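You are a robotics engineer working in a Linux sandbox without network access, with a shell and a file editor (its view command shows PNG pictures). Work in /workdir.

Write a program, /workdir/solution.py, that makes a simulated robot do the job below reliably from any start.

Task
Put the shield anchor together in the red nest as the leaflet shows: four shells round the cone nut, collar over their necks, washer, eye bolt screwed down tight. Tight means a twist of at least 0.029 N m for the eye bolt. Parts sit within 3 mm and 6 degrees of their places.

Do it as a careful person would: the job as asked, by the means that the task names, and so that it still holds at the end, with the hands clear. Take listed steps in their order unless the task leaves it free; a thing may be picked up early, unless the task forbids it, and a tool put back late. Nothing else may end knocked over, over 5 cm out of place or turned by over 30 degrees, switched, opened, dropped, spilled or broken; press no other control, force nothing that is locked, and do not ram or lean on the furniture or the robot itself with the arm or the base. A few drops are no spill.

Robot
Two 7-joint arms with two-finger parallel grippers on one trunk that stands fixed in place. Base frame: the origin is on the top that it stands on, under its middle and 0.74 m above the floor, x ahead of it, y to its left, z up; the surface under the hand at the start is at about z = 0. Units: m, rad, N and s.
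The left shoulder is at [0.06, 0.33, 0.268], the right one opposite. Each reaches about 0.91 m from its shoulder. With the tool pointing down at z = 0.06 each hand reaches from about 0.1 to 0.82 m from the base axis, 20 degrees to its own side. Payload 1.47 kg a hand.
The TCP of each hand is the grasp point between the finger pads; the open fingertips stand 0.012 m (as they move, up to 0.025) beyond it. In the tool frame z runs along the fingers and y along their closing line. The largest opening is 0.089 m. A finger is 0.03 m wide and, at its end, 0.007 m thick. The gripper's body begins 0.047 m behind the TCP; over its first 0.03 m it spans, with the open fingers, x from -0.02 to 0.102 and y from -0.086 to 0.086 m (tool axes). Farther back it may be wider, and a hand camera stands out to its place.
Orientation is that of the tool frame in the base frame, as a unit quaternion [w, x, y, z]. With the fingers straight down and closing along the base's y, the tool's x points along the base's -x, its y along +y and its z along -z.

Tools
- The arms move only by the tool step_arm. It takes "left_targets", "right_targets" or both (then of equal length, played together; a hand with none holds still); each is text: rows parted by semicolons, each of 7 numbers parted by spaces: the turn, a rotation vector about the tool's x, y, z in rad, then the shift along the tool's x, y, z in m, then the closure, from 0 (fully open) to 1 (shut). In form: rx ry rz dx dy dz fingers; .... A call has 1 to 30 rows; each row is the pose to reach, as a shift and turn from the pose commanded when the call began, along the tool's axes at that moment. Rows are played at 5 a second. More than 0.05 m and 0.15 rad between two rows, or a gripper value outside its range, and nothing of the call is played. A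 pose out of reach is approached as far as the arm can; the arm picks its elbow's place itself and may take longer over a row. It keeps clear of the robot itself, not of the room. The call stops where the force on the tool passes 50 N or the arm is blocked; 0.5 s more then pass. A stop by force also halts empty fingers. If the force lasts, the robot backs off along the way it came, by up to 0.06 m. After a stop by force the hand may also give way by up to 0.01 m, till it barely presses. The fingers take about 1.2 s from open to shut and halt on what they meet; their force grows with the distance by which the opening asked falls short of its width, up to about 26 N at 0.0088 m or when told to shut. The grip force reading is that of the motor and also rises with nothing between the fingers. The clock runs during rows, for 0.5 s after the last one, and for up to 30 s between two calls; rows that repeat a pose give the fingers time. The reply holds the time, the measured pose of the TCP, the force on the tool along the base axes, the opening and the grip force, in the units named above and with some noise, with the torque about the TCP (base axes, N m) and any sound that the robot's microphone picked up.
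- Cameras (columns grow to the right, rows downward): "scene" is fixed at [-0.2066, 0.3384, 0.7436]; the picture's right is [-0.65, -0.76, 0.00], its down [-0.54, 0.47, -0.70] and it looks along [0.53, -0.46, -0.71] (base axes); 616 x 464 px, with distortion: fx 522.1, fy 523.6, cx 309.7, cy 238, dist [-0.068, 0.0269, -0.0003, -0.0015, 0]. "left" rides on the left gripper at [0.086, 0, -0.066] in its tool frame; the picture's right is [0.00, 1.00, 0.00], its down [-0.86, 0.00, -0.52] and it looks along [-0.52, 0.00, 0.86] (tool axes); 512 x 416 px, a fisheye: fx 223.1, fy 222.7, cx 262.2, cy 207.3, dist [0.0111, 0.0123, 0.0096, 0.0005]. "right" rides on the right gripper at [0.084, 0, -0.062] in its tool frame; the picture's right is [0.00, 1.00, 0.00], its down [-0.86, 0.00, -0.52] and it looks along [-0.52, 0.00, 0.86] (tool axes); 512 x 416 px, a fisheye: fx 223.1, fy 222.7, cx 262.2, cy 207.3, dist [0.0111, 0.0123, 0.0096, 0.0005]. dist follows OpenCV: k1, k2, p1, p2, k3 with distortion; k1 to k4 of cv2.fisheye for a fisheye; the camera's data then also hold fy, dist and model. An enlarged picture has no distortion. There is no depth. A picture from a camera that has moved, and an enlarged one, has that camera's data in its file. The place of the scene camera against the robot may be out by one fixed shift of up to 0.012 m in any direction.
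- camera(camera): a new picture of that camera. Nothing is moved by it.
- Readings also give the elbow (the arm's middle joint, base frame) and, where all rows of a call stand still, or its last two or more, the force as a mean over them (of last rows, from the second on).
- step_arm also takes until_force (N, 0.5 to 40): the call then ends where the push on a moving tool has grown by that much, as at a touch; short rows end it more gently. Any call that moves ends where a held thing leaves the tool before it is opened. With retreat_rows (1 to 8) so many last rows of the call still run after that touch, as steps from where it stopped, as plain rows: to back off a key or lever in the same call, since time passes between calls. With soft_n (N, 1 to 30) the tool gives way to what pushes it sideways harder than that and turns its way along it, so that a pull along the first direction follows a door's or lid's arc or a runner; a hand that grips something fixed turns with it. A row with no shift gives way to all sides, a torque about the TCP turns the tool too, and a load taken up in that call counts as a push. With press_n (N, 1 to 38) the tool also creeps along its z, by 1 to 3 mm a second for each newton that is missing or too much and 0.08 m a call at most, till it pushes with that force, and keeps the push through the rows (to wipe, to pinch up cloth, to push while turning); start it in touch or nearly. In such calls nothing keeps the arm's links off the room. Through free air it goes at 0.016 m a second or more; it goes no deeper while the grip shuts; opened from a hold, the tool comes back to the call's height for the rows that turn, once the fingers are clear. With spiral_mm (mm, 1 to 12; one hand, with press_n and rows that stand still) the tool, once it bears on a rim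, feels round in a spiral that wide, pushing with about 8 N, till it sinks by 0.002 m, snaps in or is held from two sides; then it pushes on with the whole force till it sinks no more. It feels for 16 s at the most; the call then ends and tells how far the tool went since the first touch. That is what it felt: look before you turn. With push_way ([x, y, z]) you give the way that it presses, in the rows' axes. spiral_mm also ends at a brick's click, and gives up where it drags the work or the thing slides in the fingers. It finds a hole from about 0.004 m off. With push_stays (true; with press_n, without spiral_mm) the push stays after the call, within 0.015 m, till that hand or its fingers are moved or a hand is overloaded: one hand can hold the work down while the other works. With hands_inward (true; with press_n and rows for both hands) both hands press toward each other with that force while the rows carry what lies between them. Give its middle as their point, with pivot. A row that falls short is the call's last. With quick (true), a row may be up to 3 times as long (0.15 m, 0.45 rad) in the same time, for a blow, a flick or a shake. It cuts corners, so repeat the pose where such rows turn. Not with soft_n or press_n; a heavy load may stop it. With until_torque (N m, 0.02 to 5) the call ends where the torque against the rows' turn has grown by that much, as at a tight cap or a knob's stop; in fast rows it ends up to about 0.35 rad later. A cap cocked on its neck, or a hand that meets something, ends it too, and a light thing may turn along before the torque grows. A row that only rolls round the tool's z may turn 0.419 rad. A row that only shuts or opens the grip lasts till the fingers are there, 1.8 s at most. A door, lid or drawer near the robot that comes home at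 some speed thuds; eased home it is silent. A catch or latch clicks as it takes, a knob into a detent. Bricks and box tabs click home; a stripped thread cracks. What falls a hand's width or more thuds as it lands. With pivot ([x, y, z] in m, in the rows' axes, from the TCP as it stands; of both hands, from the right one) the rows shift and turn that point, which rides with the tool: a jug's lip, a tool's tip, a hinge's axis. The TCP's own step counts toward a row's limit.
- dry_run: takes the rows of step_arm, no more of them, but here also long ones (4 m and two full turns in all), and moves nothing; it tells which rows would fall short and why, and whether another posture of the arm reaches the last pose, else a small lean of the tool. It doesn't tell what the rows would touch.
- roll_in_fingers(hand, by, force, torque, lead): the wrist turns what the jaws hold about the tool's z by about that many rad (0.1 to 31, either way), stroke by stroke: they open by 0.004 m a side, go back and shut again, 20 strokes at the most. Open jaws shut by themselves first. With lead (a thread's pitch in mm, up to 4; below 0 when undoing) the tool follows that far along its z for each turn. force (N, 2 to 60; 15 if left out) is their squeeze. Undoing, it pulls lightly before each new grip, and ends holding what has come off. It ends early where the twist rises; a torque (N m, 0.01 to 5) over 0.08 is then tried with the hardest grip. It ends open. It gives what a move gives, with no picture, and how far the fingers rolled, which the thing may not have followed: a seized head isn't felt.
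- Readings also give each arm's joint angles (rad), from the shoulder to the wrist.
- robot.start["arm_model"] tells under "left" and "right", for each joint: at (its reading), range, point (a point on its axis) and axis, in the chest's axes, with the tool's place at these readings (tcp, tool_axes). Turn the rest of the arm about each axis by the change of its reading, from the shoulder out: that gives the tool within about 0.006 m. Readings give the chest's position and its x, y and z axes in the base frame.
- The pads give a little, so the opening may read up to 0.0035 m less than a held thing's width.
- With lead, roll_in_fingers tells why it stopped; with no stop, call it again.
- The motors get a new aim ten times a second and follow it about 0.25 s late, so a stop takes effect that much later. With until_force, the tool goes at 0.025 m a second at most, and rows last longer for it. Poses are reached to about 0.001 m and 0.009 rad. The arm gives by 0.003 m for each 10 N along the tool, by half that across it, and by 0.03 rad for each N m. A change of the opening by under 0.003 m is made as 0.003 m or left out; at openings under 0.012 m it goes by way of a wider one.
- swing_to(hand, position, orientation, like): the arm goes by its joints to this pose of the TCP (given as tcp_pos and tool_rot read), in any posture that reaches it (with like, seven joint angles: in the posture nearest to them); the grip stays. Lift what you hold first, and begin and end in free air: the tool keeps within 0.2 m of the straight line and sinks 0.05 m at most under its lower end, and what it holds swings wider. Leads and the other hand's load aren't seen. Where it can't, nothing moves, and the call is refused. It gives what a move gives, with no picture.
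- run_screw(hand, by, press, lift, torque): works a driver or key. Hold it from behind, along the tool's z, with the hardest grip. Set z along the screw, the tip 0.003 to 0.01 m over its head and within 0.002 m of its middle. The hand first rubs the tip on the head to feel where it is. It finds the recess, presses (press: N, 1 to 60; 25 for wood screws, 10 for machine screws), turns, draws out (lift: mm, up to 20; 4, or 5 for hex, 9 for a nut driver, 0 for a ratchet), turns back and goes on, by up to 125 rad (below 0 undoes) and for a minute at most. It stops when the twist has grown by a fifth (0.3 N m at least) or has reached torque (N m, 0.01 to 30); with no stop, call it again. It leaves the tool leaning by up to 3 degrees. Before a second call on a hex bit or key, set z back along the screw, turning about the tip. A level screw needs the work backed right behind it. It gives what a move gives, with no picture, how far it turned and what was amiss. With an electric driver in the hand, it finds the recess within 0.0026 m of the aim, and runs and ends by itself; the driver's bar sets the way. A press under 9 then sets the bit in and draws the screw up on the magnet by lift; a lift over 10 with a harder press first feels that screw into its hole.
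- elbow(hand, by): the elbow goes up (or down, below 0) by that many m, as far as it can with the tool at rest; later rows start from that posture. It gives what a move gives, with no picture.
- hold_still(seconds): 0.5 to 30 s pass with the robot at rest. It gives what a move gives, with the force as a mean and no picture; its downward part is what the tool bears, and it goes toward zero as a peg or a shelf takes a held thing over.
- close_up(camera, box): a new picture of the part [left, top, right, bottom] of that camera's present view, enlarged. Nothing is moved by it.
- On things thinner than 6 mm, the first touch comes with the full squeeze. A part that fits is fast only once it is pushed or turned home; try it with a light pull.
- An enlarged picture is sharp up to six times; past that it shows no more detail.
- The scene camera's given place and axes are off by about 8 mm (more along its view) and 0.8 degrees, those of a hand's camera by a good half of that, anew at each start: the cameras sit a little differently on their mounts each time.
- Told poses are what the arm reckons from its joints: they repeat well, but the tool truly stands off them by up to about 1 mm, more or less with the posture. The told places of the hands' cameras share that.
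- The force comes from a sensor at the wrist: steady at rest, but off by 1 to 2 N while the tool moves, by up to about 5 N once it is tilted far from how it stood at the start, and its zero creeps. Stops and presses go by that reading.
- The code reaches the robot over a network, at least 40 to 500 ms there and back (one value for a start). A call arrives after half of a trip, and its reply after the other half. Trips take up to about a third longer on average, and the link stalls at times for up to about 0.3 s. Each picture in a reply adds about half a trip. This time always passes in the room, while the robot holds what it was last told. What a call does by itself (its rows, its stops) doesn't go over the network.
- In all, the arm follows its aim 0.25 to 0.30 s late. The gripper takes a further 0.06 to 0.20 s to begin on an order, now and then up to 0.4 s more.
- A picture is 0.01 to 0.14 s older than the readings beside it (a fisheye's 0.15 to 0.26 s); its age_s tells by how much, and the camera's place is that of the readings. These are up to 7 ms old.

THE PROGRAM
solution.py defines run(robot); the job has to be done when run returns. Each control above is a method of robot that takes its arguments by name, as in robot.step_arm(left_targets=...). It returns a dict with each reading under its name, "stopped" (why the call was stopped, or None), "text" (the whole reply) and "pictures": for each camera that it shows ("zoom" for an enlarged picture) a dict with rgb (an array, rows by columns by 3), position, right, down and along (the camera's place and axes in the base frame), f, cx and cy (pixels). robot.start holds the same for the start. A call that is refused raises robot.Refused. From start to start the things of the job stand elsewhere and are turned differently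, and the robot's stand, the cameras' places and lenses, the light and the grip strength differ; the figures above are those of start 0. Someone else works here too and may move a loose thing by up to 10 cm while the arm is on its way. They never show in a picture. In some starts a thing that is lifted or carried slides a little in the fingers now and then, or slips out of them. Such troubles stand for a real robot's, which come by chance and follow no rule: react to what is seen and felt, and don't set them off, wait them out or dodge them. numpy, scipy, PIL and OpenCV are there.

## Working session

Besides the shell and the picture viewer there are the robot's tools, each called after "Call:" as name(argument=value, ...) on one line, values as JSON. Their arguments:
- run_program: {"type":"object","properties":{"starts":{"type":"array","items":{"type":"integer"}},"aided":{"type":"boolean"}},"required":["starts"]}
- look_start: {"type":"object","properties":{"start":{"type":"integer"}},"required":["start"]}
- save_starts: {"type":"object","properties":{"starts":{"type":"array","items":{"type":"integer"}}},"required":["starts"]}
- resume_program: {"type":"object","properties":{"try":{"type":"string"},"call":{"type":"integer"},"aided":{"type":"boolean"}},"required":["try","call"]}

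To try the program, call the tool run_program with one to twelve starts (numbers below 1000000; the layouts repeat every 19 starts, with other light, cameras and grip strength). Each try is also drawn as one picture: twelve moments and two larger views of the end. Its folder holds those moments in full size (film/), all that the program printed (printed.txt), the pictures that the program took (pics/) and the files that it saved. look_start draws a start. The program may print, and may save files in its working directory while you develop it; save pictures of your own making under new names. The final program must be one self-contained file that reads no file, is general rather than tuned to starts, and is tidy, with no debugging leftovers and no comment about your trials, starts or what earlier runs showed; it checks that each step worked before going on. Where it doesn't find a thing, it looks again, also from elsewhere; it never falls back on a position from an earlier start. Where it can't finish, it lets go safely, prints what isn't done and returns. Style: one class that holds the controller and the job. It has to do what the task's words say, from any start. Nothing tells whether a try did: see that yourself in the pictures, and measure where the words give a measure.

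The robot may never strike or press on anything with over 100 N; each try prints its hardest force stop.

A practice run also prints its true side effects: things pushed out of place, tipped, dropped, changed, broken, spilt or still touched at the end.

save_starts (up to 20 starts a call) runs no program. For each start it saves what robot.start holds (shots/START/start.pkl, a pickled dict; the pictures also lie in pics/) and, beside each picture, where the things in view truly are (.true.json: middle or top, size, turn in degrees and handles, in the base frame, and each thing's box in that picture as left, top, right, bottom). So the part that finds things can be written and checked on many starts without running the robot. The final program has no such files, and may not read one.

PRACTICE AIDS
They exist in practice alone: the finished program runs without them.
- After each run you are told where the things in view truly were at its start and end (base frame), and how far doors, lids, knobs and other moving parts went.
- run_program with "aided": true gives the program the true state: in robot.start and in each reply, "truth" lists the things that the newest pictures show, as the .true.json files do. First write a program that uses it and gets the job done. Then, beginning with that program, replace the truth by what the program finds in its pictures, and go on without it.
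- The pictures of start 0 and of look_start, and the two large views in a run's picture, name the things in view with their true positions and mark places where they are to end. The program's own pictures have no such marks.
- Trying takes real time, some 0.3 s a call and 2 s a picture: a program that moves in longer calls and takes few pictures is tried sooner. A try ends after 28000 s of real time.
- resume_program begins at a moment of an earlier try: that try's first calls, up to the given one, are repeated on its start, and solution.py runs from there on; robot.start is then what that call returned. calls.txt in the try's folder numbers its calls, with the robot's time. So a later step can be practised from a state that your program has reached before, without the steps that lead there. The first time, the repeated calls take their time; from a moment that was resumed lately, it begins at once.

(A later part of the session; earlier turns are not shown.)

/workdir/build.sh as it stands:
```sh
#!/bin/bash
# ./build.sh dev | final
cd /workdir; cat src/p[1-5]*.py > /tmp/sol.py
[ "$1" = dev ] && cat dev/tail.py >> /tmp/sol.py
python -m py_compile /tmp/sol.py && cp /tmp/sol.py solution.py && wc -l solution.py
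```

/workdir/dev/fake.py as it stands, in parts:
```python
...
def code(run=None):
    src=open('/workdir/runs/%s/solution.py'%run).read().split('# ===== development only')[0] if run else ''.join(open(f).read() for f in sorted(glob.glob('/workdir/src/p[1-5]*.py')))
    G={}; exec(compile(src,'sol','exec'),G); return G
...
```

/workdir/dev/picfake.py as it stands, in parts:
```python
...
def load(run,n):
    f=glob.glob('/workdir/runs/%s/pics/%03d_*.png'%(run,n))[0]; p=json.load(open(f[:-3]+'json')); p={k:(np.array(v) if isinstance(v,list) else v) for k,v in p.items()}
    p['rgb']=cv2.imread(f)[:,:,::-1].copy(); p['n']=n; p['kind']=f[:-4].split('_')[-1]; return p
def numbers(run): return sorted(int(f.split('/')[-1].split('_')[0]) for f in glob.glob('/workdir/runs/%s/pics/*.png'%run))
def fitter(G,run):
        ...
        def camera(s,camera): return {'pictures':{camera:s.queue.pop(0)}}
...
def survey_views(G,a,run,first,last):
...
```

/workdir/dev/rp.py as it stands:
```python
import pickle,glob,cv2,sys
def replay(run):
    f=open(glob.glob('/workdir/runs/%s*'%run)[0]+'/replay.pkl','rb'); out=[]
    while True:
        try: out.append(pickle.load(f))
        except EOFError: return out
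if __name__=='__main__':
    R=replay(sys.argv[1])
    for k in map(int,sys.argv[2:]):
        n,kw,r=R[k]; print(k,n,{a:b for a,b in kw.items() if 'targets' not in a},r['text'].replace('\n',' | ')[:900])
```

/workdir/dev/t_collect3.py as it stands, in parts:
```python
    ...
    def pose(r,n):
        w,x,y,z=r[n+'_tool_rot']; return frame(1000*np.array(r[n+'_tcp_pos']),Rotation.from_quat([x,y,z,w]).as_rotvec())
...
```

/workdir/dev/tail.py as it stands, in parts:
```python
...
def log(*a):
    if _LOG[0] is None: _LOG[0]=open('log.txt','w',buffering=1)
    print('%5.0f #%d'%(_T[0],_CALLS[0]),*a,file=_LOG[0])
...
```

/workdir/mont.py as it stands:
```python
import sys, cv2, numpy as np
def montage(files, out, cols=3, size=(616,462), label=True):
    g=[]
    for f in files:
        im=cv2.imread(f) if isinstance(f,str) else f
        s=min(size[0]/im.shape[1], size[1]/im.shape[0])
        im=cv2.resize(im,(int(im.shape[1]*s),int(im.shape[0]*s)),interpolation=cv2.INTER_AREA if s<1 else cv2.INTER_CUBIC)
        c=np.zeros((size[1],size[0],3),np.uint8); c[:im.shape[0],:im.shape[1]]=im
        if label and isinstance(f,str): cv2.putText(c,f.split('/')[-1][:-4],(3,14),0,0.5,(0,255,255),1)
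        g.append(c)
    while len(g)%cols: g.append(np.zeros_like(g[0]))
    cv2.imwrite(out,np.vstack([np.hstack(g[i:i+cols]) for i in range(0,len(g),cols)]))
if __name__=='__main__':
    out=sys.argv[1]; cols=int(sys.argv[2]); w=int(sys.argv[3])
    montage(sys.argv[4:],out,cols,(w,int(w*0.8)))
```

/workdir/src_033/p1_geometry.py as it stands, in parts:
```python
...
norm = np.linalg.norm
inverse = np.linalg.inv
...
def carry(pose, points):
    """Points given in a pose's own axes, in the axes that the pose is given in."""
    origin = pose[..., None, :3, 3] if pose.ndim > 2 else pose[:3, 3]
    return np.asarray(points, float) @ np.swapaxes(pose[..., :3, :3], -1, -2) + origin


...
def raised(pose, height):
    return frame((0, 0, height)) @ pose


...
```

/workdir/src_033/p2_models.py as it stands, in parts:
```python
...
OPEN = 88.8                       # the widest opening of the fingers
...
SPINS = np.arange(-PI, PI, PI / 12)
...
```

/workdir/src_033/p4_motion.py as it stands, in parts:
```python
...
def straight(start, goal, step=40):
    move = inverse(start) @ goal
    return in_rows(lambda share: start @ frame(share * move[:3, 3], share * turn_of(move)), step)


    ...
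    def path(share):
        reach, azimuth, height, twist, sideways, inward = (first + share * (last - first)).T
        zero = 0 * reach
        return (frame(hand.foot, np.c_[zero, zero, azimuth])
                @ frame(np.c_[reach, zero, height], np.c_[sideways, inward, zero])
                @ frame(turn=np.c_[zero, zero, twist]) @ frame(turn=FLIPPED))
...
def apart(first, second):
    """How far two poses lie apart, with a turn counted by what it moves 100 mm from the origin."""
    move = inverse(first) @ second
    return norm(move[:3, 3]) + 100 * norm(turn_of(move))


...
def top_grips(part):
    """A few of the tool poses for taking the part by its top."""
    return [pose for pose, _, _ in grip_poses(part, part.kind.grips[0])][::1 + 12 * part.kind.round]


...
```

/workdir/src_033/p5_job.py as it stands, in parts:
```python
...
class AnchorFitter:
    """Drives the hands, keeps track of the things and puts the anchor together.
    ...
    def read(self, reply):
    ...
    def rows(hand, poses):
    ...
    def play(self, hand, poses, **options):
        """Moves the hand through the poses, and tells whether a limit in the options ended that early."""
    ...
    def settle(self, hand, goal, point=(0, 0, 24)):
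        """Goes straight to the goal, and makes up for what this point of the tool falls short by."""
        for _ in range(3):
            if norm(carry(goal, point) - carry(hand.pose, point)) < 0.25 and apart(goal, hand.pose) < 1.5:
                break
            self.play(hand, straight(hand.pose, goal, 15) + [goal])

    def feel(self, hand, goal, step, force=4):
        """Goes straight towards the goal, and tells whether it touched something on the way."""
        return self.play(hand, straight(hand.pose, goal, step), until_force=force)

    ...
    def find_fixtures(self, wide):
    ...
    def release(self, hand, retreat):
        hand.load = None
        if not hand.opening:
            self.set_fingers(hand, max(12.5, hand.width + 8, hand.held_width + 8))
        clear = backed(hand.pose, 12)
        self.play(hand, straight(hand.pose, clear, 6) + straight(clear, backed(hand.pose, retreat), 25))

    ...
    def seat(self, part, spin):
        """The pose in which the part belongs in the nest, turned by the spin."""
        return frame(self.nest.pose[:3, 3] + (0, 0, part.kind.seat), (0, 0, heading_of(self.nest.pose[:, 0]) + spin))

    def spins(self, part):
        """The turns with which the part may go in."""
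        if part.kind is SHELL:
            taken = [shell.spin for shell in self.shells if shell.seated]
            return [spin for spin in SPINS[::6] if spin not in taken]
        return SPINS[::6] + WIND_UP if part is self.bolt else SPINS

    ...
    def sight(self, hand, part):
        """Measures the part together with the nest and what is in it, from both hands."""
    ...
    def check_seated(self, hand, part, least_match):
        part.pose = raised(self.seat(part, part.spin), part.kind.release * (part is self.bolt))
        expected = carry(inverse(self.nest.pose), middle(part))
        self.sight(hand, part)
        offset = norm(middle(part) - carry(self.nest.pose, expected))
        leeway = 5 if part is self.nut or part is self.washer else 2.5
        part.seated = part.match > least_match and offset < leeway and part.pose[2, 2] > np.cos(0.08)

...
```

```bash
cd /workdir && cat dev/tail.py; echo ------; cat dev/picfake.py; echo ------; cat /tmp/t149.py; echo -----; cat dev/t_aloft.py; echo ----; cat dev/t_unwrap.py; ls dev cases runs runs/033* | head -150
```

```text
# ===== development only =====
import os, sys, time, pickle, traceback
sys.path.insert(0,'/workdir')
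np.set_printoptions(precision=1,suppress=True,linewidth=200)
_LOG=[None]; _T=[0]; _N=[0]; _TRUTH={}; _CALLS=[0]
def log(*a):
    if _LOG[0] is None: _LOG[0]=open('log.txt','w',buffering=1)
    print('%5.0f #%d'%(_T[0],_CALLS[0]),*a,file=_LOG[0])
def deg(T): return np.r_[T[:3,3],np.degrees(turn_of(T))]
def brief(t):
    if t.pose is None: return 'None'
    z=t.pose[:3,2]; return '%s tilt(%.1f %.1f %+d) hd%.0f m%.2f/%d'%(t.pose[:3,3],*np.degrees(np.arcsin(z[:2])),round(z[2]),np.degrees(heading_of(t.pose[:,0] if abs(z[2])>.7 else z)),t.match,getattr(t,'seen',0))
class Proxy:
    def __init__(s,robot): s._r=robot; s.start=robot.start; s.Refused=robot.Refused; s._f=open('replay.pkl','wb'); s._dump('start',{},robot.start)
    def _dump(s,name,kw,r):
        r=dict(r)
        if r.get('pictures'): r['pictures']={k:dict(p,rgb=cv2.imencode('.png',np.ascontiguousarray(p['rgb']))[1]) for k,p in r['pictures'].items()}
        pickle.dump((name,kw,r),s._f); s._f.flush()
    def __getattr__(s,name):
        def call(**kw):
            _CALLS[0]+=1
            try: r=getattr(s._r,name)(**kw)
            except s.Refused as e: log('REFUSED',name,e); raise
            s._dump(name,kw,r); _T[0]=r.get('t',_T[0])
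            if name=='dry_run' and 'fall short' in r['text']: log('   dry:',r['text'][:170])
            elif r.get('stopped'): log('   stop:',str(r['stopped'])[:120])
            for k,v in r.items():
                if 'sound' in k or 'heard' in k: log('   SOUND',k,v)
            return r
        return call
def draw(view,things,others=()):
    im=np.ascontiguousarray((255*(view.lens['rgb'][:,:,::-1]/255.)**.75).astype(np.uint8))
    for i,t in enumerate(things):
        e=visible_edges(t,view,[*[o for o in things if o is not t],*others,*view.hands])
        if len(e):
            for u in edge_pixels(view,e,t.pose)[1]: cv2.circle(im,(int(u[0]*16),int(u[1]*16)),14,[(0,255,0),(255,255,0),(255,0,255)][min(i,1+i%2)],-1,cv2.LINE_AA,4)
    return im
_last=[None]; _fit=fit
def fit(things,views,reaches,others=()):
    r=_fit(things,views,reaches,others); _last[0]=(things,r or views,others); return r
def snap(tag,what=None):
    from mont import montage
    things,views,others=what or _last[0]; _N[0]+=1; os.makedirs('dbg',exist_ok=True)
    if views: montage([draw(v,things,others) for v in views],'dbg/%03d_%s.jpg'%(_N[0],tag.replace(' ','')),min(len(views),4),(512,512))
    return '[%d]'%_N[0]
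def wrapm(name,after=None,before=None):
    f=getattr(AnchorFitter,name)
    def g(s,*a,**k):
        if before: before(s,*a,**k)
        try: r=f(s,*a,**k)
        except RuntimeError as e:
            if not getattr(e,'told',0): log('TROUBLE in',name,':',e,snap('trouble') if name in('locate',) else ''); e.told=1
            raise
        if after: after(s,r,*a,**k)
        return r
    setattr(AnchorFitter,name,g)
_search=search
def search(sort,cells,wide,close,others):
    r=_search(sort,cells,wide,close,others); n=[k for k,v in globals().items() if v is sort][0]
    if r.match>.3 and close is not wide: log('   search',n,brief(r),'M%.2f'%r.merit,snap('s'+n,([r],close,others)) if r.match>.45 else '')
    return r
def _rd(s,r,reply):
    for h in s.hands: h.force=np.array(reply[h.name+'_wrist_force']); h.elbow=reply[h.name+'_elbow']
wrapm('read',_rd)
def _sv(s,r,*a):
    for t in s.fixtures+s.parts: log('  ',t.name,brief(t))
wrapm('survey',_sv,lambda s,w:log('survey for',w.name))
wrapm('calibrate',lambda s,r,h:log('  cal',h.name,'%.2f'%_last[0][0][0].match,deg(inverse(h.told_mount)@h.mount)))
_tr=[None]; _track=track
def track(item,beside,views,others):
    _track(item,beside,views,others); _tr[0]=([item,*beside],_last[0][1] if views else [],others)
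_sa=search_aloft
def search_aloft(sort,fixture,views,others):
    r=_sa(sort,fixture,views,others); n=[k for k,v in globals().items() if v is sort][0]
    log('   aloft',n,fixture.name,len(views),brief(r),snap('a'+n,([r],_last[0][1],others)) if r.match>.45 else ''); return r
_sh=search_in_hand
def search_in_hand(hand,views):
    r=_sh(hand,views); h=inverse(hand.pose)@r.pose
    log('  inhand',len(views),'mid',carry(h,SHELL.middle),'axis',h[:3,2].round(2).tolist(),'roll %.0f m%.2f'%(np.degrees(np.arctan2(h[1,0],h[2,0])),r.match),'was',carry(hand.hold,SHELL.middle),snap('inhand',([r],views,[]))); return r
wrapm('tuck_in',lambda s,r,h,*w:h.e0 is not h.elbow and log('  TUCKED',h.name,h.e0,h.elbow),lambda s,h,*w:setattr(h,'e0',h.elbow))
wrapm('locate',lambda s,r,h,p,*k:log('  locate',p.name,brief(_tr[0][0][0]),snap('loc'+p.name,_tr[0])))
def _best(s,r,plans,obstacles,*a):
    if r is None: return log('  NO PLAN')
    h=r.hand; log('  plan',h.name,'cost %.2f gap %.1f elbow %.0f fold %.2f wrist %.2f open %.0f'%(r.cost,clearance(s.bodies(h,r.opening),r.poses,obstacles),*forecast(h,sweep(h,h.pose,r.poses[0])+r.poses),r.opening),getattr(r,'end',''),'polar',polar(h,r.poses[-1])*(1,57.3,1,57.3,57.3,57.3))
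wrapm('best',_best)
def _si(s,r,h,p):
    log('  sight',p.name,brief(p),'nest',brief(s.nest),('slid %s'%deg(inverse(h.hold)@inverse(h.pose)@p.pose) if h.load else ''),snap('sight'+p.name))
    log('      tops',*['%s/%.2f'%(top(t)-s.nest.pose[:3,3],t.match) for t in s.stack() if t is not p])
wrapm('sight',_si)
wrapm('feel',lambda s,r,h,g,*a:r and log('  touched; to go',g[:3,3]-h.pose[:3,3],'tcp z %.1f'%h.pose[2,3]))
wrapm('take',lambda s,r,p:log('  took',p.part.name,p.end,p.hand.name,'FLIPPED'*int(p.hand.hold[0,2]<-.5),'w%.1f'%p.hand.width))
wrapm('drag_out',None,lambda s,p:log('DRAG',p.name))
wrapm('release',None,lambda s,h,r:log('  release',h.name,brief(h.load) if h.load else '','F',h.force))
wrapm('install',None,lambda s,p:log('INSTALL',p.name))
wrapm('turn_eye',lambda s,r,h,a,*k,**kw:log('  turned %.0f'%np.degrees(a),k,kw,'twist',r,'F',h.force))
wrapm('bolt_gap',lambda s,r,h:log('  GAP %.2f'%r))
wrapm('seam_turn',lambda s,r,h:log('  SEAMS %.1f'%np.degrees(r),snap('seam')))
wrapm('recover',None,lambda s,p,a:log('RECOVER',p.name,a))
wrapm('gather',lambda s,r,p:log('  gathered',r),lambda s,p:log('GATHER',p.name))
wrapm('swing',None,lambda s,h,p:p is ELBOW_OUT and log('  ELBOW OUT',h.name))
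wrapm('set_fingers',lambda s,r,h,o:26<o<32 and h.pose[2,3]>100 and h.pose[2,3]<125 and log('  fingers',o,h.width,'F',h.force))
wrapm('put_down',None,lambda s,h:log('PUT DOWN'))
_sd=seam_direction
def seam_direction(s,v):
    z=_sd(s,v); log('      seam %.1f %.2f'%(np.degrees(np.angle(z))/4%90,abs(z))); return z
for _n in ('believe','choose','travel','put_in','hand_over','check_seated','play','screw_down'): wrapm(_n)
exec(open('/workdir/dev/hooks.py').read())
def run(robot):
    t0=time.time()
    try: main(Proxy(robot))
    except Exception: log(traceback.format_exc()); print(traceback.format_exc()[-600:])
    print('t=%.0f real=%.0f cpu=%.0f'%(_T[0],time.time()-t0,time.process_time()))
------
# replays a survey from the pictures that a run saved
import sys; sys.path.insert(0,'/workdir/dev')
from fake import *
from mont import montage
def load(run,n):
    f=glob.glob('/workdir/runs/%s/pics/%03d_*.png'%(run,n))[0]; p=json.load(open(f[:-3]+'json')); p={k:(np.array(v) if isinstance(v,list) else v) for k,v in p.items()}
    p['rgb']=cv2.imread(f)[:,:,::-1].copy(); p['n']=n; p['kind']=f[:-4].split('_')[-1]; return p
def numbers(run): return sorted(int(f.split('/')[-1].split('_')[0]) for f in glob.glob('/workdir/runs/%s/pics/*.png'%run))
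def fitter(G,run):
    start=pickle.load(open('/workdir/shots/%s/start.pkl'%run.split('start')[1],'rb'))
    class R:
        class Refused(Exception): pass
        queue=[]
        def camera(s,camera): return {'pictures':{camera:s.queue.pop(0)}}
        def close_up(s,camera,box): return {'pictures':{'zoom':s.queue.pop(0)}}
    r=R(); r.start=start; a=G['AnchorFitter'](r); N=[n for n in numbers(run) if n>0]
    for h in a.hands:
        n=next(n for n in N if glob.glob('/workdir/runs/%s/pics/%03d_%s.png'%(run,n,h.name)))
        r.queue=[load(run,n+i) for i in range(3)]; place(G,h,r.queue[0]); a.calibrate(h)
    return a
def place(G,h,p): h.pose=G['camera_pose'](p)@np.linalg.inv(h.told_mount)
def view(G,a,h,p,drift):
    return G['Record'](image=G['features'](p['rgb']),lens=p,drift=drift,fields={},blind=False,camera=G['camera_pose'](p)@np.linalg.inv(h.told_mount)@h.mount,hands=[G['Record'](shape=e.shape,pose=e.pose) for e in a.hands],n=p['n'])
def survey_views(G,a,run,first,last):
    wide,zoom=[],[]
    for n in numbers(run):
        if first<=n<=last:
            p=load(run,n)
            if p['kind']!='zoom':
                h=a.hands[p['kind']=='right']; place(G,h,p); wide.append(view(G,a,h,p,.7))
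            else:
                h=min(a.hands,key=lambda h:np.linalg.norm((h.pose@h.told_mount)[:3,3]-1000*p['position'])); zoom.append(view(G,a,h,p,1.5))
    return wide,zoom
def draw(G,view,things,others=()):
    im=np.ascontiguousarray((255*(view.lens['rgb'][:,:,::-1]/255.)**.75).astype(np.uint8))
    for i,t in enumerate(things):
        e=G['visible_edges'](t,view,[*[o for o in things if o is not t],*others,*view.hands])
        if len(e):
            for u in G['edge_pixels'](view,e,t.pose)[1]: cv2.circle(im,(int(u[0]*16),int(u[1]*16)),14,[(0,255,0),(255,255,0),(255,0,255)][min(i,1+i%2)],-1,cv2.LINE_AA,4)
    return im
------
import sys; sys.path.insert(0,'/workdir/dev')
from picfake import *
G=code(); globals().update({k:v for k,v in G.items() if not k.startswith('__')})
run='033_start149'; a=fitter(G,run); print([h.calibrated for h in a.hands])
def brief(t):
    z=t.pose[:3,2]; return '%s mid %s axis %s x %s m%.2f'%(t.pose[:3,3],middle(t),z,t.pose[:3,0],t.match)
wide,zoom=survey_views(G,a,run,461,499)
a.close_ups=lambda c,r:[v for v in zoom if v.n in (487,489)]
a.find_fixtures(wide)
for f in a.fixtures: print(f.name,brief(f))
fit([loosened(a.shell_holder, 2, 0.002, 0.03, 0.2)], [v for v in zoom if v.n in (490,491)], (3, 2, 1.5), a.known(a.shell_holder))
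pickle.dump([f.pose for f in a.fixtures],open('/tmp/fix149.pkl','wb'))
ims=[]
for rng,ns in (((461,499),(465,476,485,486)),((505,535),None),((539,575),None)):
    wide,zoom=survey_views(G,a,run,*rng)
    c=middle(a.shell_holder)
    near=[v for v in zoom if np.linalg.norm(project(v.lens,v.camera,c)-np.array(v.image.shape[1::-1])/2)<60 and v.n<wide[-1].n+7]
    print([v.n for v in near]); t=time.time()
    r=search_aloft(SHELL,a.shell_holder,near,a.known()); print(brief(r),has_room(r,a.known()),'%.1fs'%(time.time()-t))
    ims+=[draw(G,v,[r],a.known()) for v in near[:4]]
montage(ims,'/workdir/v/a.png',4,(480,480))
-----
from fake import *
G=code(); globals().update({k:v for k,v in G.items() if not k.startswith('__')})
def view(v):
    lens=dict(v['lens'],rgb=cv2.imdecode(v['lens']['rgb'],1))
    return Record(image=features(lens['rgb']),lens=lens,drift=v['drift'],fields={},blind=False,camera=v['camera'],hands=[Record(shape=hand_shape(w),pose=p) for w,p in v['hands']])
def acases(run):
    f=open('/workdir/cases/a%s.pkl'%run,'rb')
    while True:
        try: c=pickle.load(f)
        except EOFError: return
        T=[]
        for p in c['things']:
            t=thing(p['name'],G[p['kind']],p['pose']); t.match=p['match']; t.seated=p['seated']; T.append(t)
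        yield c['k'],T,[view(v) for v in c['wide']],[[view(v) for v in n] for n in c['near']]
def brief(t):
    z=t.pose[:3,2]; return 'mid%s z%s m%.2f'%(middle(t).round(),z.round(2),t.match)
if __name__=='__main__':
  for run in sys.argv[1:]:
    for k,T,wide,near in acases(run):
        parts=T[8:]; fx=T[5:8]
        p=next((p for p in parts if p.pose is None),None)
        if p is None: continue
        others=[t for t in T if t.pose is not None]
        maps=[colour_map(v,'brass',others) for v in wide]
        for f,views in zip(fx,near):
            if len(views)<2: continue
            r=search_aloft(p.kind,f,views,others)
            body=carry(r.pose,r.kind.body)
            if r.match>.42: print(run,k,p.name,f.name,brief(r),'col %.2f'%evidence(wide,maps,body).mean(),'in %.2f'%(distance_to(others,body,0)<-1).mean(),'low %.1f'%surface([r])[:,2].min(),flush=True)
----
import sys; sys.path.insert(0,'/workdir/dev')
from picfake import *
G=code(); globals().update({k:v for k,v in G.items() if not k.startswith('__')})
run=sys.argv[1]; a=fitter(G,run); nest=frame((*map(float,sys.argv[2:4]),0)); rows=[]
for n in map(int,sys.argv[4:]):
    p=load(run,n); best=None
    for h in a.hands:
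        v=view(G,a,h,p,.01); v.hands=[]; N=loosened(thing('',NEST,nest),3,.001,.01,.5); fit([N],[v],(6,4.5,3,2,1.2))
        s=loosened(thing('',SLEEVE,frame(N.pose[:3,3])),2,.01,.001,.1); fit([s],[v],(2.5,1.5,.8),[N])
        if best is None or s.match+N.match>best[0]: best=(s.match+N.match,v,s)
    _,v,s=best; H=np.radians(np.arange(-180,180,.2)); Z=np.arange(98,42,-1.)
    pts=carry(s.pose,np.stack([12.8*np.cos(H)[None]+0*Z[:,None],12.8*np.sin(H)[None]+0*Z[:,None],Z[:,None]+0*H],-1))
    im=look_up(v,(255*(p['rgb'][:,:,::-1]/255.)**.7).astype(np.uint8),project(v.lens,v.camera,pts))
    im[:,abs(wrap(H-heading_of(v.camera[:3,3]-s.pose[:3,3])))>1.3]=0
    im=np.ascontiguousarray(im); cv2.putText(im,'%d %.2f'%(n,s.match),(0,20),0,.6,(0,255,255),1)
    for c in (45,135,225,315): im[:8,c*5-1:c*5+2]=(0,255,0)
    rows+= [im,np.zeros((3,1800,3),np.uint8)]
cv2.imwrite('/workdir/v/a.png',np.vstack(rows))
cases:
025_start13.pkl
025_start3.pkl
025_start4.pkl
025_start9.pkl
a026_start0.pkl
a026_start13.pkl
a026_start14.pkl
a026_start16.pkl
a026_start2.pkl
a026_start3.pkl
a026_start5.pkl
a026_start7.pkl
a026_start9.pkl
held.pkl

dev:
__pycache__
base.py
cal_fing.py
cal_nest.py
cases.py
chroma.py
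collect.py
common.py
fake.py
fit.py
hooks.py
hooks_drop.py
hooks_exp1.py
hooks_plain.py
hooks_resume.py
jt.py
lib.py
lint.py
m_fing.py
m_finger2.py
m_leaf.py
m_nest.py
m_nest2.py
m_paper.py
m_parts.py
m_pole.py
m_pole2.py
m_shell.py
m_top.py
nest.pkl
nest2.pkl
picfake.py
rp.py
showset.py
t_aloft.py
t_away.py
t_collect.py
t_collect2.py
t_collect3.py
t_cross.py
t_edge.py
t_elb.py
t_grip.py
t_held.py
t_held2.py
t_held3.py
t_held4.py
t_held5.py
t_held6.py
t_held7.py
t_held8.py
t_ik.py
t_ik2.py
t_ik3.py
t_ik4.py
t_ik5.py
t_mem.py
t_plan.py
t_proof.py
t_seam.py
t_seam2.py
t_search.py
t_slot.py
t_survey.py
t_touch.py
t_track.py
t_twin.py
t_unwrap.py
t_w.py
t_w2.py
tail.py

runs:
002_start7
003_start7
004_start2
005_start2
006_start2
007_start2
008_start2
009_start2
010_start2
011_start2
012_start2
013_start2
014_start2
015_start0
015_start18
015_start5
016_start1
016_start2
016_start3
016_start4
016_start6
016_start7
016_start8
016_start9
017_start10
017_start11
017_start12
017_start13
017_start14
017_start15
017_start16
017_start17
017_start9
018_start2
019_start2
019_start5
020_start0
020_start18
020_start2
020_start5
021_start2
022_start2
023_start0
023_start1
023_start10
023_start11
023_start12
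023_start18
023_start3
023_start4
023_start6
023_start7
023_start8
023_start9
024_start9
025_start1
025_start13
025_start14
025_start15
025_start16
```

```bash
cd /workdir && cat dev/hooks_resume.py; echo -----; cat dev/hooks_plain.py; echo -----; cat dev/fake.py; echo ----; ls runs/033_start140; sed -n 1,5p runs/033_start140/calls.txt | cut -c1-250; wc -l runs/033_start14[01]/calls.txt runs/033_start150/calls.txt; ls shots
```

```text
def main(robot):
    import glob
    from types import SimpleNamespace
    sys.path.insert(0,'/workdir/dev')
    now=robot.start
    for run,call in RESUME:
        f=open('/workdir/runs/%s/replay.pkl'%run,'rb'); first=pickle.load(f)[2]
        for k in range(call):
            r=pickle.load(f)[2]
            if 'left_tcp_pos' in r: last=r
        if norm(np.subtract(last['left_joint angles'],now['left_joint angles']))+norm(np.subtract(last['right_joint angles'],now['right_joint angles']))<.03 and abs(last['t']-now['t'])<8: break
    else: raise Exception('no such resume %s'%now['t'])
    first['pictures']={k:dict(p,rgb=cv2.imdecode(p['rgb'],1)) for k,p in first['pictures'].items()}
    robot.start=first; a=AnchorFitter(robot); a.read(now); log('RESUMED',run,call)
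    n=max(k for k in [int(p.split('state')[-1][:-4]) for p in glob.glob('/workdir/runs/%s/state*.pkl'%run)] if k<=call)
    st=pickle.load(open('/workdir/runs/%s/state%d.pkl'%(run,n),'rb'))
    a.nest.pose=st['nest']
    for h in a.hands: h.mount=st[h.name]; h.calibrated=True; h.opening=h.width if h.width<88 else OPEN
    for p in a.parts:
        q=st[p.name]
        if q is not None and norm(q[:2,3]-a.nest.pose[:2,3])<5:
            p.pose=q; p.seated=True; p.match=.8; p.spin=min(SPINS[::6],key=lambda s:abs(wrap(heading_of(q[:,0])-heading_of(a.nest.pose[:,0])-s)))
    def save(s,*k): pickle.dump({t.name:t.pose for t in a.fixtures+a.parts}|{h.name:h.mount for h in a.hands},open('state%d.pkl'%_CALLS[0],'wb'))
    wrapm('persist',None,save)
    a.draw_back(); a.run()
RESUME=[('029_start114',1117),('029_start100',265),('029_start111',368),('029_start112',243),('029_start101',386)]
-----
def main(robot):
    a=AnchorFitter(robot)
    def save(s,*k): pickle.dump({t.name:t.pose for t in a.fixtures+a.parts}|{h.name:h.mount for h in a.hands}|{h.name+'told':h.told_mount for h in a.hands}|{h.name+'lens':h.lens for h in a.hands},open('state%d.pkl'%_CALLS[0],'wb'))
    wrapm('persist',None,save); a.run()
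-----
import sys,pickle,glob,json,cv2,time,copy,resource
sys.path.insert(0,'/workdir/dev'); sys.path.insert(0,'/workdir')
from rp import replay
import numpy as np
np.set_printoptions(precision=2,suppress=True,linewidth=200)
cv2.setNumThreads(1)
class Done(BaseException): pass
def dec(r):
    r=dict(r)
    if r.get('pictures'): r['pictures']={k:dict(p,rgb=cv2.imdecode(p['rgb'],1)) for k,p in r['pictures'].items()}
    return r
class Fake:
    class Refused(Exception): pass
    def __init__(s,R): s.R=R; s.k=0; s.start=dec(R[0][2])
    def __getattr__(s,name):
        def call(**kw):
            s.k+=1
            if s.k>=len(s.R) or s.R[s.k][0]!=name: raise Done()
            return dec(s.R[s.k][2])
        return call
def code(run=None):
    src=open('/workdir/runs/%s/solution.py'%run).read().split('# ===== development only')[0] if run else ''.join(open(f).read() for f in sorted(glob.glob('/workdir/src/p[1-5]*.py')))
    G={}; exec(compile(src,'sol','exec'),G); return G
def rss(): return resource.getrusage(resource.RUSAGE_SELF).ru_maxrss//1024
----
calls.txt
film
film.png
pics
printed.txt
solution.py
1 1.0 s step_arm
2 2.3 s step_arm
3 7.7 s swing_to
4 12.9 s swing_to
5 17.9 s step_arm
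  573 runs/033_start140/calls.txt
 1081 runs/033_start141/calls.txt
  739 runs/033_start150/calls.txt
 2393 total
0
1
10
11
12
13
14
140
149
15
150
16
17
18
2
3
4
5
6
7
8
9
```

```bash
cd /workdir && for r in 140 150 141; do echo == $r; cat runs/033_start$r/printed.txt; grep -n "until_force" runs/033_start$r/calls.txt | tail -22 | cut -c1-220; done
```

```text
== 140
The shield anchor is together and its eye bolt is tight.
== 150
Trying again, since the cone nut is not where it was.
Trying again, since no hand has a clear way there.
Trying again, since the shell 3 slipped out of the left hand.
The shield anchor is together and its eye bolt is tight.
== 141
Trying again, since the cone nut slipped out of the right hand.
Trying again, since the cone nut slipped out of the right hand.
Trying again, since the washer is no longer in its place.
Trying again, since the washer is not where it was.
Trying again, since the washer is not where it was.
Trying again, since the washer is not where it was.
Trying again, since the washer is not where it was.
Trying again, since the washer is not where it was.
Stopped, since the washer gives trouble again and again. Not done: put in the washer, put in the eye bolt, screw the eye bolt down tight
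```

```bash
cd /workdir && for r in 140 150 141; do echo == $r; python - <<EOF
import re
L=[l.split() for l in open('/workdir/runs/033_start$r/calls.txt')]
n=0; out=[]
for l in L:
    s=l[0]+':'+l[3][:4]
    if l[3] in('camera','close_up'): n+=1; s+='#%d'%n
    out.append(s+'@%.0f'%float(l[1]))
lo={'140':(395,490),'150':(560,655),'141':(455,560)}['$r']
print(' '.join(out[lo[0]:lo[1]]))
EOF
done; ls runs/033_start140/pics | sed -n 1,30p | tr '\n' ' '
```

```text
== 140
396:step@770 397:clos#102@770 398:clos#103@771 399:clos#104@771 400:dry_@773 401:step@774 402:step@776 403:step@778 404:step@780 405:clos#105@780 406:clos#106@780 407:clos#107@781 408:step@784 409:step@785 410:step@786 411:step@788 412:step@789 413:step@791 414:step@793 415:step@799 416:step@802 417:swin@804 418:dry_@804 419:step@807 420:dry_@807 421:step@810 422:clos#108@810 423:clos#109@811 424:clos#110@812 425:clos#111@812 426:step@818 427:step@819 428:step@820 429:step@825 430:step@830 431:step@831 432:step@833 433:clos#112@834 434:clos#113@834 435:clos#114@835 436:clos#115@836 437:step@843 438:step@849 439:step@850 440:dry_@850 441:step@855 442:clos#116@855 443:clos#117@856 444:clos#118@856 445:step@862 446:clos#119@863 447:clos#120@863 448:clos#121@864 449:step@869 450:step@871 451:step@874 452:step@877 453:step@879 454:step@882 455:step@885 456:step@888 457:step@890 458:step@893 459:step@896 460:step@899 461:step@901 462:step@904 463:step@907 464:step@910 465:step@912 466:step@915 467:step@919 468:step@921 469:step@924 470:step@926 471:step@930 472:step@932 473:step@935 474:step@937 475:step@940 476:step@942 477:clos#122@943 478:clos#123@943 479:clos#124@944 480:step@950 481:step@952 482:step@954 483:step@956 484:step@958 485:step@961 486:step@965 487:step@967 488:step@970 489:step@972 490:step@975
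== 150
561:dry_@1009 562:step@1014 563:clos#179@1014 564:clos#180@1015 565:clos#181@1015 566:dry_@1016 567:step@1017 568:step@1018 569:step@1020 570:step@1022 571:step@1023 572:clos#182@1024 573:clos#183@1024 574:clos#184@1024 575:step@1026 576:step@1027 577:step@1028 578:step@1030 579:step@1031 580:step@1033 581:step@1035 582:step@1041 583:step@1044 584:swin@1045 585:dry_@1046 586:step@1048 587:dry_@1048 588:step@1052 589:clos#185@1052 590:clos#186@1052 591:clos#187@1053 592:clos#188@1053 593:step@1058 594:step@1059 595:step@1060 596:step@1065 597:step@1069 598:step@1071 599:step@1073 600:clos#189@1073 601:clos#190@1073 602:clos#191@1074 603:clos#192@1074 604:step@1083 605:step@1087 606:dry_@1087 607:step@1093 608:step@1095 609:clos#193@1095 610:clos#194@1095 611:clos#195@1096 612:clos#196@1096 613:step@1105 614:clos#197@1105 615:clos#198@1105 616:clos#199@1106 617:clos#200@1106 618:step@1113 619:step@1115 620:step@1116 621:step@1119 622:step@1121 623:step@1124 624:step@1127 625:step@1129 626:step@1132 627:step@1134 628:step@1137 629:step@1139 630:step@1142 631:step@1144 632:step@1147 633:step@1149 634:step@1152 635:step@1154 636:step@1157 637:step@1160 638:step@1162 639:step@1164 640:step@1168 641:step@1170 642:step@1172 643:step@1175 644:step@1178 645:step@1180 646:step@1182 647:step@1185 648:step@1186 649:step@1188 650:clos#201@1188 651:clos#202@1189 652:clos#203@1189 653:clos#204@1190 654:step@1195 655:step@1197
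== 141
456:step@794 457:step@795 458:step@796 459:step@798 460:step@800 461:step@801 462:dry_@802 463:step@805 464:dry_@805 465:step@808 466:clos#156@809 467:clos#157@809 468:clos#158@809 469:step@813 470:step@814 471:step@816 472:step@817 473:step@818 474:step@820 475:clos#159@820 476:clos#160@820 477:clos#161@821 478:step@828 479:step@832 480:dry_@832 481:step@837 482:clos#162@837 483:clos#163@837 484:step@841 485:step@842 486:step@843 487:step@846 488:step@846 489:step@848 490:step@849 491:step@850 492:step@852 493:step@855 494:step@856 495:step@857 496:step@859 497:step@860 498:step@862 499:clos#164@862 500:clos#165@862 501:step@870 502:step@872 503:swin@873 504:dry_@874 505:step@880 506:step@883 507:clos#166@883 508:dry_@884 509:step@885 510:step@886 511:step@887 512:step@892 513:step@893 514:step@895 515:clos#167@895 516:step@896 517:step@898 518:step@898 519:step@900 520:step@901 521:step@904 522:step@905 523:dry_@905 524:step@909 525:dry_@909 526:step@914 527:clos#168@914 528:clos#169@914 529:clos#170@914 530:dry_@915 531:step@916 532:step@918 533:step@918 534:step@921 535:step@922 536:clos#171@922 537:clos#172@922 538:clos#173@923 539:step@924 540:step@925 541:step@926 542:step@928 543:step@930 544:step@931 545:step@933 546:step@939 547:step@942 548:swin@943 549:dry_@944 550:step@946 551:dry_@946 552:step@949 553:clos#174@949 554:clos#175@949 555:clos#176@949 556:clos#177@950 557:step@955 558:step@956 559:step@957 560:step@962
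000_left.json 000_left.png 000_right.json 000_right.png 000_scene.json 000_scene.png 010_left.json 010_left.png 011_zoom.json 011_zoom.png 012_zoom.json 012_zoom.png 016_right.json 016_right.png 017_zoom.json 017_zoom.png 018_zoom.json 018_zoom.png 020_left.json 020_left.png 021_right.json 021_right.png 028_left.json 028_left.png 029_right.json 029_right.png 033_left.json 033_left.png 034_right.json 034_right.png 
```

```bash
cd /workdir && cat > dev/mk_bolt.py <<'EOF'
import sys; sys.path.insert(0,'/workdir/dev')
from picfake import *
G=code(); globals().update({k:v for k,v in G.items() if not k.startswith('__')})
for run in sys.argv[1:]:
    a=fitter(G,run); N=[n for n in numbers(run) if n>0]
    wide,zoom=survey_views(G,a,run,1,40)
    a.close_ups=lambda c,r:zoom[4:6]
    wide=wide[2:] if len(wide)>6 else wide
    print(run,[v.n for v in wide],[v.n for v in zoom]); a.find_fixtures(wide)
    for f in a.fixtures: print(f.name,f.pose[:3,3],f.match)
    pickle.dump({t.name:t.pose for t in a.fixtures}|{h.name:h.mount for h in a.hands},open('/workdir/cases/bolt_%s.pkl'%run,'wb'))
EOF
ls runs/033_start140/pics | grep png | sed -n 1,24p | tr '\n' ' '; echo; ls runs/033_start150/pics | grep png | sed -n 1,24p | tr '\n' ' '; echo; python dev/mk_bolt.py 033_start140 033_start150; cat shots/140/pics/*scene*.true.json | head -c 1500
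```

```text
000_left.png 000_right.png 000_scene.png 010_left.png 011_zoom.png 012_zoom.png 016_right.png 017_zoom.png 018_zoom.png 020_left.png 021_right.png 028_left.png 029_right.png 033_left.png 034_right.png 036_zoom.png 038_zoom.png 039_zoom.png 041_zoom.png 042_zoom.png 043_zoom.png 044_zoom.png 045_zoom.png 046_zoom.png 
000_left.png 000_right.png 000_scene.png 009_left.png 010_zoom.png 011_zoom.png 015_right.png 016_zoom.png 017_zoom.png 018_left.png 020_right.png 027_left.png 028_right.png 032_left.png 033_right.png 034_zoom.png 036_zoom.png 037_zoom.png 039_zoom.png 040_zoom.png 041_zoom.png 042_zoom.png 043_zoom.png 045_zoom.png 
033_start140 [20, 21, 28, 29, 33, 34] [11, 12, 17, 18, 36, 38, 39]
leaflet [ 447.71 -137.27   -0.19] 0.0
nest [315.91  96.86   0.15] 0.6865671641791045
bolt holder [298.3  -27.18  -0.36] 0.0
shell holder [366.36 295.59  -0.21] 0.0
033_start150 [18, 20, 27, 28, 32, 33] [10, 11, 16, 17, 34, 36, 37, 39, 40]
leaflet [457.24 -15.41  -0.09] 0.0
nest [264.69 143.11  -0.29] 0.800383877159309
bolt holder [275.53 -14.92   0.03] 0.0
shell holder [334.72 339.18  -0.28] 0.0
{"time_s": 0.0, "things": [{"name": "cone nut", "centre": [0.243, -0.196, 0.018], "size": [0.026, 0.026, 0.035], "yaw": -142.0, "tilt": 0, "foot_top_z": [0.0, 0.035], "box": [375, 223, 388, 241]}, {"name": "shield shell", "centre": [0.322, 0.309, 0.06], "size": [0.007, 0.017, 0.092], "yaw": -156.0, "tilt": 0, "foot_top_z": [0.014, 0.106], "box": [129, 331, 147, 361]}, {"name": "shield shell", "centre": [0.348, 0.251, 0.06], "size": [0.007, 0.017, 0.092], "yaw": -156.0, "tilt": 0, "foot_top_z": [0.014, 0.106], "box": [152, 300, 168, 330]}, {"name": "shield shell", "centre": [0.384, 0.337, 0.06], "size": [0.007, 0.017, 0.092], "yaw": -156.0, "tilt": 0, "foot_top_z": [0.014, 0.106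], "box": [94, 317, 114, 346]}, {"name": "shield shell", "centre": [0.41, 0.279, 0.06], "size": [0.007, 0.017, 0.092], "yaw": -156.0, "tilt": 0, "foot_top_z": [0.014, 0.106], "box": [118, 286, 135, 316]}, {"name": "shield collar", "centre": [0.153, 0.185, 0.006], "size": [0.027, 0.027, 0.012], "yaw": -103.0, "tilt": 0, "foot_top_z": [0.0, 0.012], "box": [260, 377, 276, 395]}, {"name": "thick washer", "centre": [0.255, -0.054, 0.025], "size": [0.03, 0.03, 0.003], "yaw": -103.0, "tilt": 0, "foot_top_z": [0.023, 0.026], "box": [320, 258, 336, 271]}, {"name": "eye bolt", "centre": [0.173, 0.026, 0.018], "size": [0.061, 0.035, 0.147], "yaw": 32.0, "tilt": 90, "foot_top_z": [0.0, 0.035], "box": [313, 285, 350, 356]}, {"name": "shield anchor leaflet", "centre": [0.541, -0.119, 0.133], "size": [0.42, 0.193, 0.2
```

Call:
save_starts(starts=[141])

```text
shots/141: start.pkl, pics/000_scene.true.json, pics/000_right.true.json, pics/000_left.true.json
```

```bash
cd /workdir && python dev/mk_bolt.py 033_start141 && cat > dev/hooks_bolt.py <<'EOF'
CASES={'033_start140':810,'033_start150':1052,'033_start141':949}
def truth_line(a,tag):
    h=a.watcher; r=a.robot.camera(camera=h.name); T=r.get('truth',[])
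    T=T if isinstance(T,list) else T['things']
    n=[t for t in T if 'nest' in t['name']]
    out=[]
    for t in T:
        c=1000*np.array(t['centre'])
        if norm(c[:2]-a.nest.pose[:2,3])<30: out.append('%s(%.0f %.0f %.0f y%.0f t%.0f)'%(t['name'].split()[-1],*c,t['yaw'],t['tilt']))
    log('TRUE',tag,*out)
def tipline(a,h,tag,entry):
    p=h.pose@h.hold; z=p[:3,2]
    log('  ',tag,'tip',carry(p,(0,0,-80))-np.r_[entry[:2,3],0],'head',p[:3,3]-np.r_[entry[:2,3],0],'F',h.force,'T',(1000*h.torque).round())
def main(robot):
    now=robot.start
    run=min(CASES,key=lambda r:abs(CASES[r]-now['t'])); log('RESUMED',run,now['t'])
    robot.start=pickle.load(open('/workdir/shots/%s/start.pkl'%run.split('start')[1],'rb'))
    a=AnchorFitter(robot); a.read(now); st=pickle.load(open('/workdir/cases/bolt_%s.pkl'%run,'rb'))
    for f in a.fixtures: f.pose=st[f.name]
    for h in a.hands: h.mount=st[h.name]; h.calibrated=True; h.opening=OPEN
    for p,s in zip(a.parts[:-1],[0,*SPINS[::6],0,0]): p.spin=s; p.pose=a.seat(p,s); p.seated=True; p.match=.8
    h=min(a.hands,key=lambda h:h.width); a.watcher=h.other; b=a.bolt
    h.load,h.opening,h.end,h.held_width,h.hold=b,0,'top',12.4,inverse(top_grips(b)[0]); b.pose=h.pose@h.hold
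    b.spin=min(a.spins(b),key=lambda s:apart(a.entry(b,s),b.pose))
    truth_line(a,'start')
    a.sight(h,b); a.sight(h,b); h.hold=inverse(h.pose)@b.pose; tool=inverse(h.hold)
    entry,foot=a.entry(b,b.spin),carry(h.hold,(0,0,-80))
    log('entry',entry[:3,3],'nest',a.nest.pose[:3,3])
    a.settle(h,entry@tool,foot); tipline(a,h,'entry',entry); truth_line(a,'entry')
    exec(open('/workdir/dev/variant.py').read(),globals()|locals())
    a.release(h,45); truth_line(a,'released'); a.check_seated(h,b,.5); log('seated',b.seated)
EOF
cat > dev/variant.py <<'EOF'
home=raised(a.seat(b,b.spin),10); rows=straight(h.pose,home@tool,2)
first=h.pose
for i in range(0,len(rows),20):
    stop=a.play(h,rows[i:i+20],until_force=8); tipline(a,h,'part %d'%i,entry); truth_line(a,'part %d'%i)
    if stop: break
EOF
cp dev/hooks_bolt.py dev/hooks.py && ./build.sh dev
```

```text
033_start141 [18, 19, 26, 27, 31, 32] [10, 11, 16, 17, 33, 35, 36, 37, 38, 39]
leaflet [506.43  40.68  -0.11] 0.0
nest [314.74  95.75   0.15] 0.7835820895522388
bolt holder [ 251.26 -122.69   -0.19] 0.0
shell holder [395.4  257.96  -0.1 ] 0.0
1927 solution.py
```

Call:
resume_program(try="033_start140", call=421, aided=true)

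```text
start 140: the program ran to its end; ended at 847 s after 24 calls; force stops 0; side effects: none; picture: runs/036_start140/film.png
truly, at the start (base frame, m): cone nut middle [0.243, -0.196, 0.018], turned -142.0 degrees; shield shell middle [0.322, 0.309, 0.06], turned -156.0 degrees; shield shell middle [0.348, 0.251, 0.06], turned -156.0 degrees; shield shell middle [0.384, 0.337, 0.06], turned -156.0 degrees; shield shell middle [0.41, 0.279, 0.06], turned -156.0 degrees; shield collar middle [0.153, 0.185, 0.006], turned -103.0 degrees; thick washer middle [0.255, -0.054, 0.025], turned -103.0 degrees; eye bolt middle [0.173, 0.026, 0.018], turned 32.0 degrees; shield anchor leaflet middle [0.541, -0.119, 0.133], turned -79.0 degrees; shell holder middle [0.366, 0.294, 0.019], turned -66.0 degrees; eye bolt holder middle [0.298, -0.028, 0.029], turned -103.0 degrees
truly, at the end (base frame, m): shield shell middle [0.305, 0.095, 0.063], turned 179.0 degrees; shield shell middle [0.316, 0.104, 0.063], turned 87.0 degrees; shield shell middle [0.325, 0.095, 0.063], turned 2.0 degrees; shield collar middle [0.315, 0.095, 0.105], turned -114.0 degrees; thick washer middle [0.315, 0.095, 0.113], turned -18.0 degrees; eye bolt middle [0.315, 0.095, 0.119], turned 15.0 degrees; eye bolt holder middle [0.298, -0.028, 0.029], turned -103.0 degrees; shell holder middle [0.365, 0.294, 0.019], turned -66.0 degrees; shield anchor leaflet middle [0.541, -0.119, 0.133], turned -79.0 degrees
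t=844 real=138 cpu=18
```

```bash
cd /workdir; cat runs/036_start140/log.txt | cut -c1-330
```

```text
    0 #0 RESUMED 033_start140 809.9
    0 #1 TRUE start nut(315 95 30 y-41 t0) shell(316 85 63 y-87 t0) shell(305 95 63 y179 t0) shell(315 105 63 y91 t0) shell(325 96 63 y2 t0) collar(316 95 105 y-114 t0) washer(317 96 113 y-17 t0) bolt(320 97 209 y15 t2)
    0 #5   sight eye bolt [319.3  97.6 215.9] tilt(-2.0 -0.4 +1) hd14 m0.79/0 nest [314.9  96.   -0. ] tilt(-0.1 0.1 +1) hd0 m0.80/0 slid [ 2.   0.5 -0.3  0.2 -1.9 -0.4] [1]
    0 #5       tops [ 0.1 -0.2 47.7]/0.33 [-10.6  -0.7 109.5]/0.69 [ -0.9  -9.8 109.6]/0.75 [  9.7   0.4 109.6]/0.93 [  0.7   8.7 109.7]/0.73 [  0.2   0.1 111.7]/0.66 [  2.3   0.2 114.2]/0.76
    0 #9   sight eye bolt [319.4  97.6 215.9] tilt(-2.0 -0.4 +1) hd14 m0.80/0 nest [314.8  96.   -0.2] tilt(-0.0 0.1 +1) hd0 m0.80/0 slid [ 2.   0.6 -0.2  0.2 -1.9 -0.1] [2]
    0 #9       tops [ 0.1 -0.1 47.8]/0.25 [-11.   -0.7 109.6]/0.66 [ -0.9  -9.8 109.8]/0.71 [  9.8   0.4 109.7]/0.93 [  0.4   8.8 109.8]/0.77 [  0.3   0.2 111.9]/0.71 [  2.3   0.2 114.2]/0.75
    0 #9 entry [317.1  96.2 197.3] nest [314.8  96.   -0.2]
  829 #12    entry tip [  0.9  -0.3 117.1] head [  0.6  -0.3 197.1] F [-0.3 -0.1 -3.2] T [ 20. -40.   0.]
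  829 #13 TRUE entry nut(315 95 30 y-41 t0) shell(316 85 63 y-87 t0) shell(305 95 63 y179 t0) shell(315 105 63 y91 t0) shell(325 96 63 y2 t0) collar(316 95 105 y-114 t0) washer(317 96 113 y-17 t0) bolt(318 95 190 y15 t0)
  835 #14    part 0 tip [-1.9  0.7 76.8] head [ -1.8   0.2 156.8] F [-0.3 -0.1 -3. ] T [ 20. -30.   0.]
  835 #15 TRUE part 0 nut(315 95 29 y-41 t0) shell(316 85 63 y-87 t0) shell(305 95 63 y179 t0) shell(315 105 63 y92 t0) shell(325 96 63 y2 t0) collar(315 95 105 y-114 t0) washer(317 96 112 y-18 t0) bolt(316 96 150 y15 t0)
  840 #16    part 20 tip [-1.6 -0.7 46.4] head [ -2.   -0.3 126.4] F [-0.6 -0.7 -0.6] T [ 10. -40.   0.]
  840 #17 TRUE part 20 nut(315 95 30 y-42 t0) shell(317 86 63 y-80 t0) shell(306 95 63 y179 t0) shell(316 105 63 y87 t1) shell(325 96 63 y2 t0) collar(315 95 105 y-114 t0) washer(315 96 113 y-18 t0) bolt(316 96 119 y15 t0)
  840 #17   release right [315.2  95.8 126.4] tilt(-0.2 0.3 +1) hd15 m0.80/0 F [-0.6 -0.7 -0.6]
  844 #20 TRUE released nut(315 95 30 y-42 t0) shell(317 85 63 y-80 t0) shell(305 95 63 y179 t0) shell(316 104 63 y87 t0) shell(325 95 63 y2 t0) collar(315 95 105 y-114 t0) washer(315 95 113 y-18 t0) bolt(315 95 119 y15 t0)
  844 #24   sight eye bolt [315.3  95.3 127. ] tilt(-0.2 -0.1 +1) hd15 m0.80/0 nest [315.1  95.8  -0.3] tilt(-0.0 0.1 +1) hd0 m0.82/0  [3]
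  844 #24       tops [ 0.1 -0.1 47.8]/0.00 [-10.2  -1.1 109.7]/0.81 [ -1.8  -9.4 109.9]/0.71 [  9.2   0.1 109.8]/0.82 [  0.6   8.6 109.6]/0.80 [  0.2  -0.4 111.9]/0.59 [  2.   -0.  114.3]/0.30
  844 #24 seated True
```

```bash
cd /workdir && cat > dev/variant.py <<'EOF'
axis=a.seat(b,b.spin)
for height in (70,55,40,30,22,17,14,12,10):
    stop=a.feel(h,raised(axis,height)@tool,2,8); tipline(a,h,'h %d'%height,axis); truth_line(a,'h %d'%height)
    if stop: break
EOF
```

```text
(no output)
```

Call:
resume_program(try="033_start140", call=421, aided=true)

```text
start 140: the program ran to its end; ended at 857 s after 36 calls; force stops 0; side effects: none; picture: runs/037_start140/film.png
truly, at the start (base frame, m): cone nut middle [0.243, -0.196, 0.018], turned -142.0 degrees; shield shell middle [0.322, 0.309, 0.06], turned -156.0 degrees; shield shell middle [0.348, 0.251, 0.06], turned -156.0 degrees; shield shell middle [0.384, 0.337, 0.06], turned -156.0 degrees; shield shell middle [0.41, 0.279, 0.06], turned -156.0 degrees; shield collar middle [0.153, 0.185, 0.006], turned -103.0 degrees; thick washer middle [0.255, -0.054, 0.025], turned -103.0 degrees; eye bolt middle [0.173, 0.026, 0.018], turned 32.0 degrees; shield anchor leaflet middle [0.541, -0.119, 0.133], turned -79.0 degrees; shell holder middle [0.366, 0.294, 0.019], turned -66.0 degrees; eye bolt holder middle [0.298, -0.028, 0.029], turned -103.0 degrees
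truly, at the end (base frame, m): cone nut middle [0.315, 0.095, 0.03], turned -41.0 degrees; shield shell middle [0.305, 0.095, 0.063], turned -179.0 degrees; shield shell middle [0.314, 0.105, 0.063], turned 92.0 degrees; shield shell middle [0.324, 0.095, 0.063], turned 2.0 degrees; shield collar middle [0.315, 0.095, 0.105], turned -114.0 degrees; thick washer middle [0.315, 0.095, 0.113], turned -18.0 degrees; eye bolt middle [0.315, 0.095, 0.119], turned 15.0 degrees; eye bolt holder middle [0.298, -0.028, 0.029], turned -103.0 degrees; shell holder middle [0.365, 0.294, 0.019], turned -66.0 degrees; shield anchor leaflet middle [0.541, -0.119, 0.133], turned -79.0 degrees
t=854 real=168 cpu=17
```

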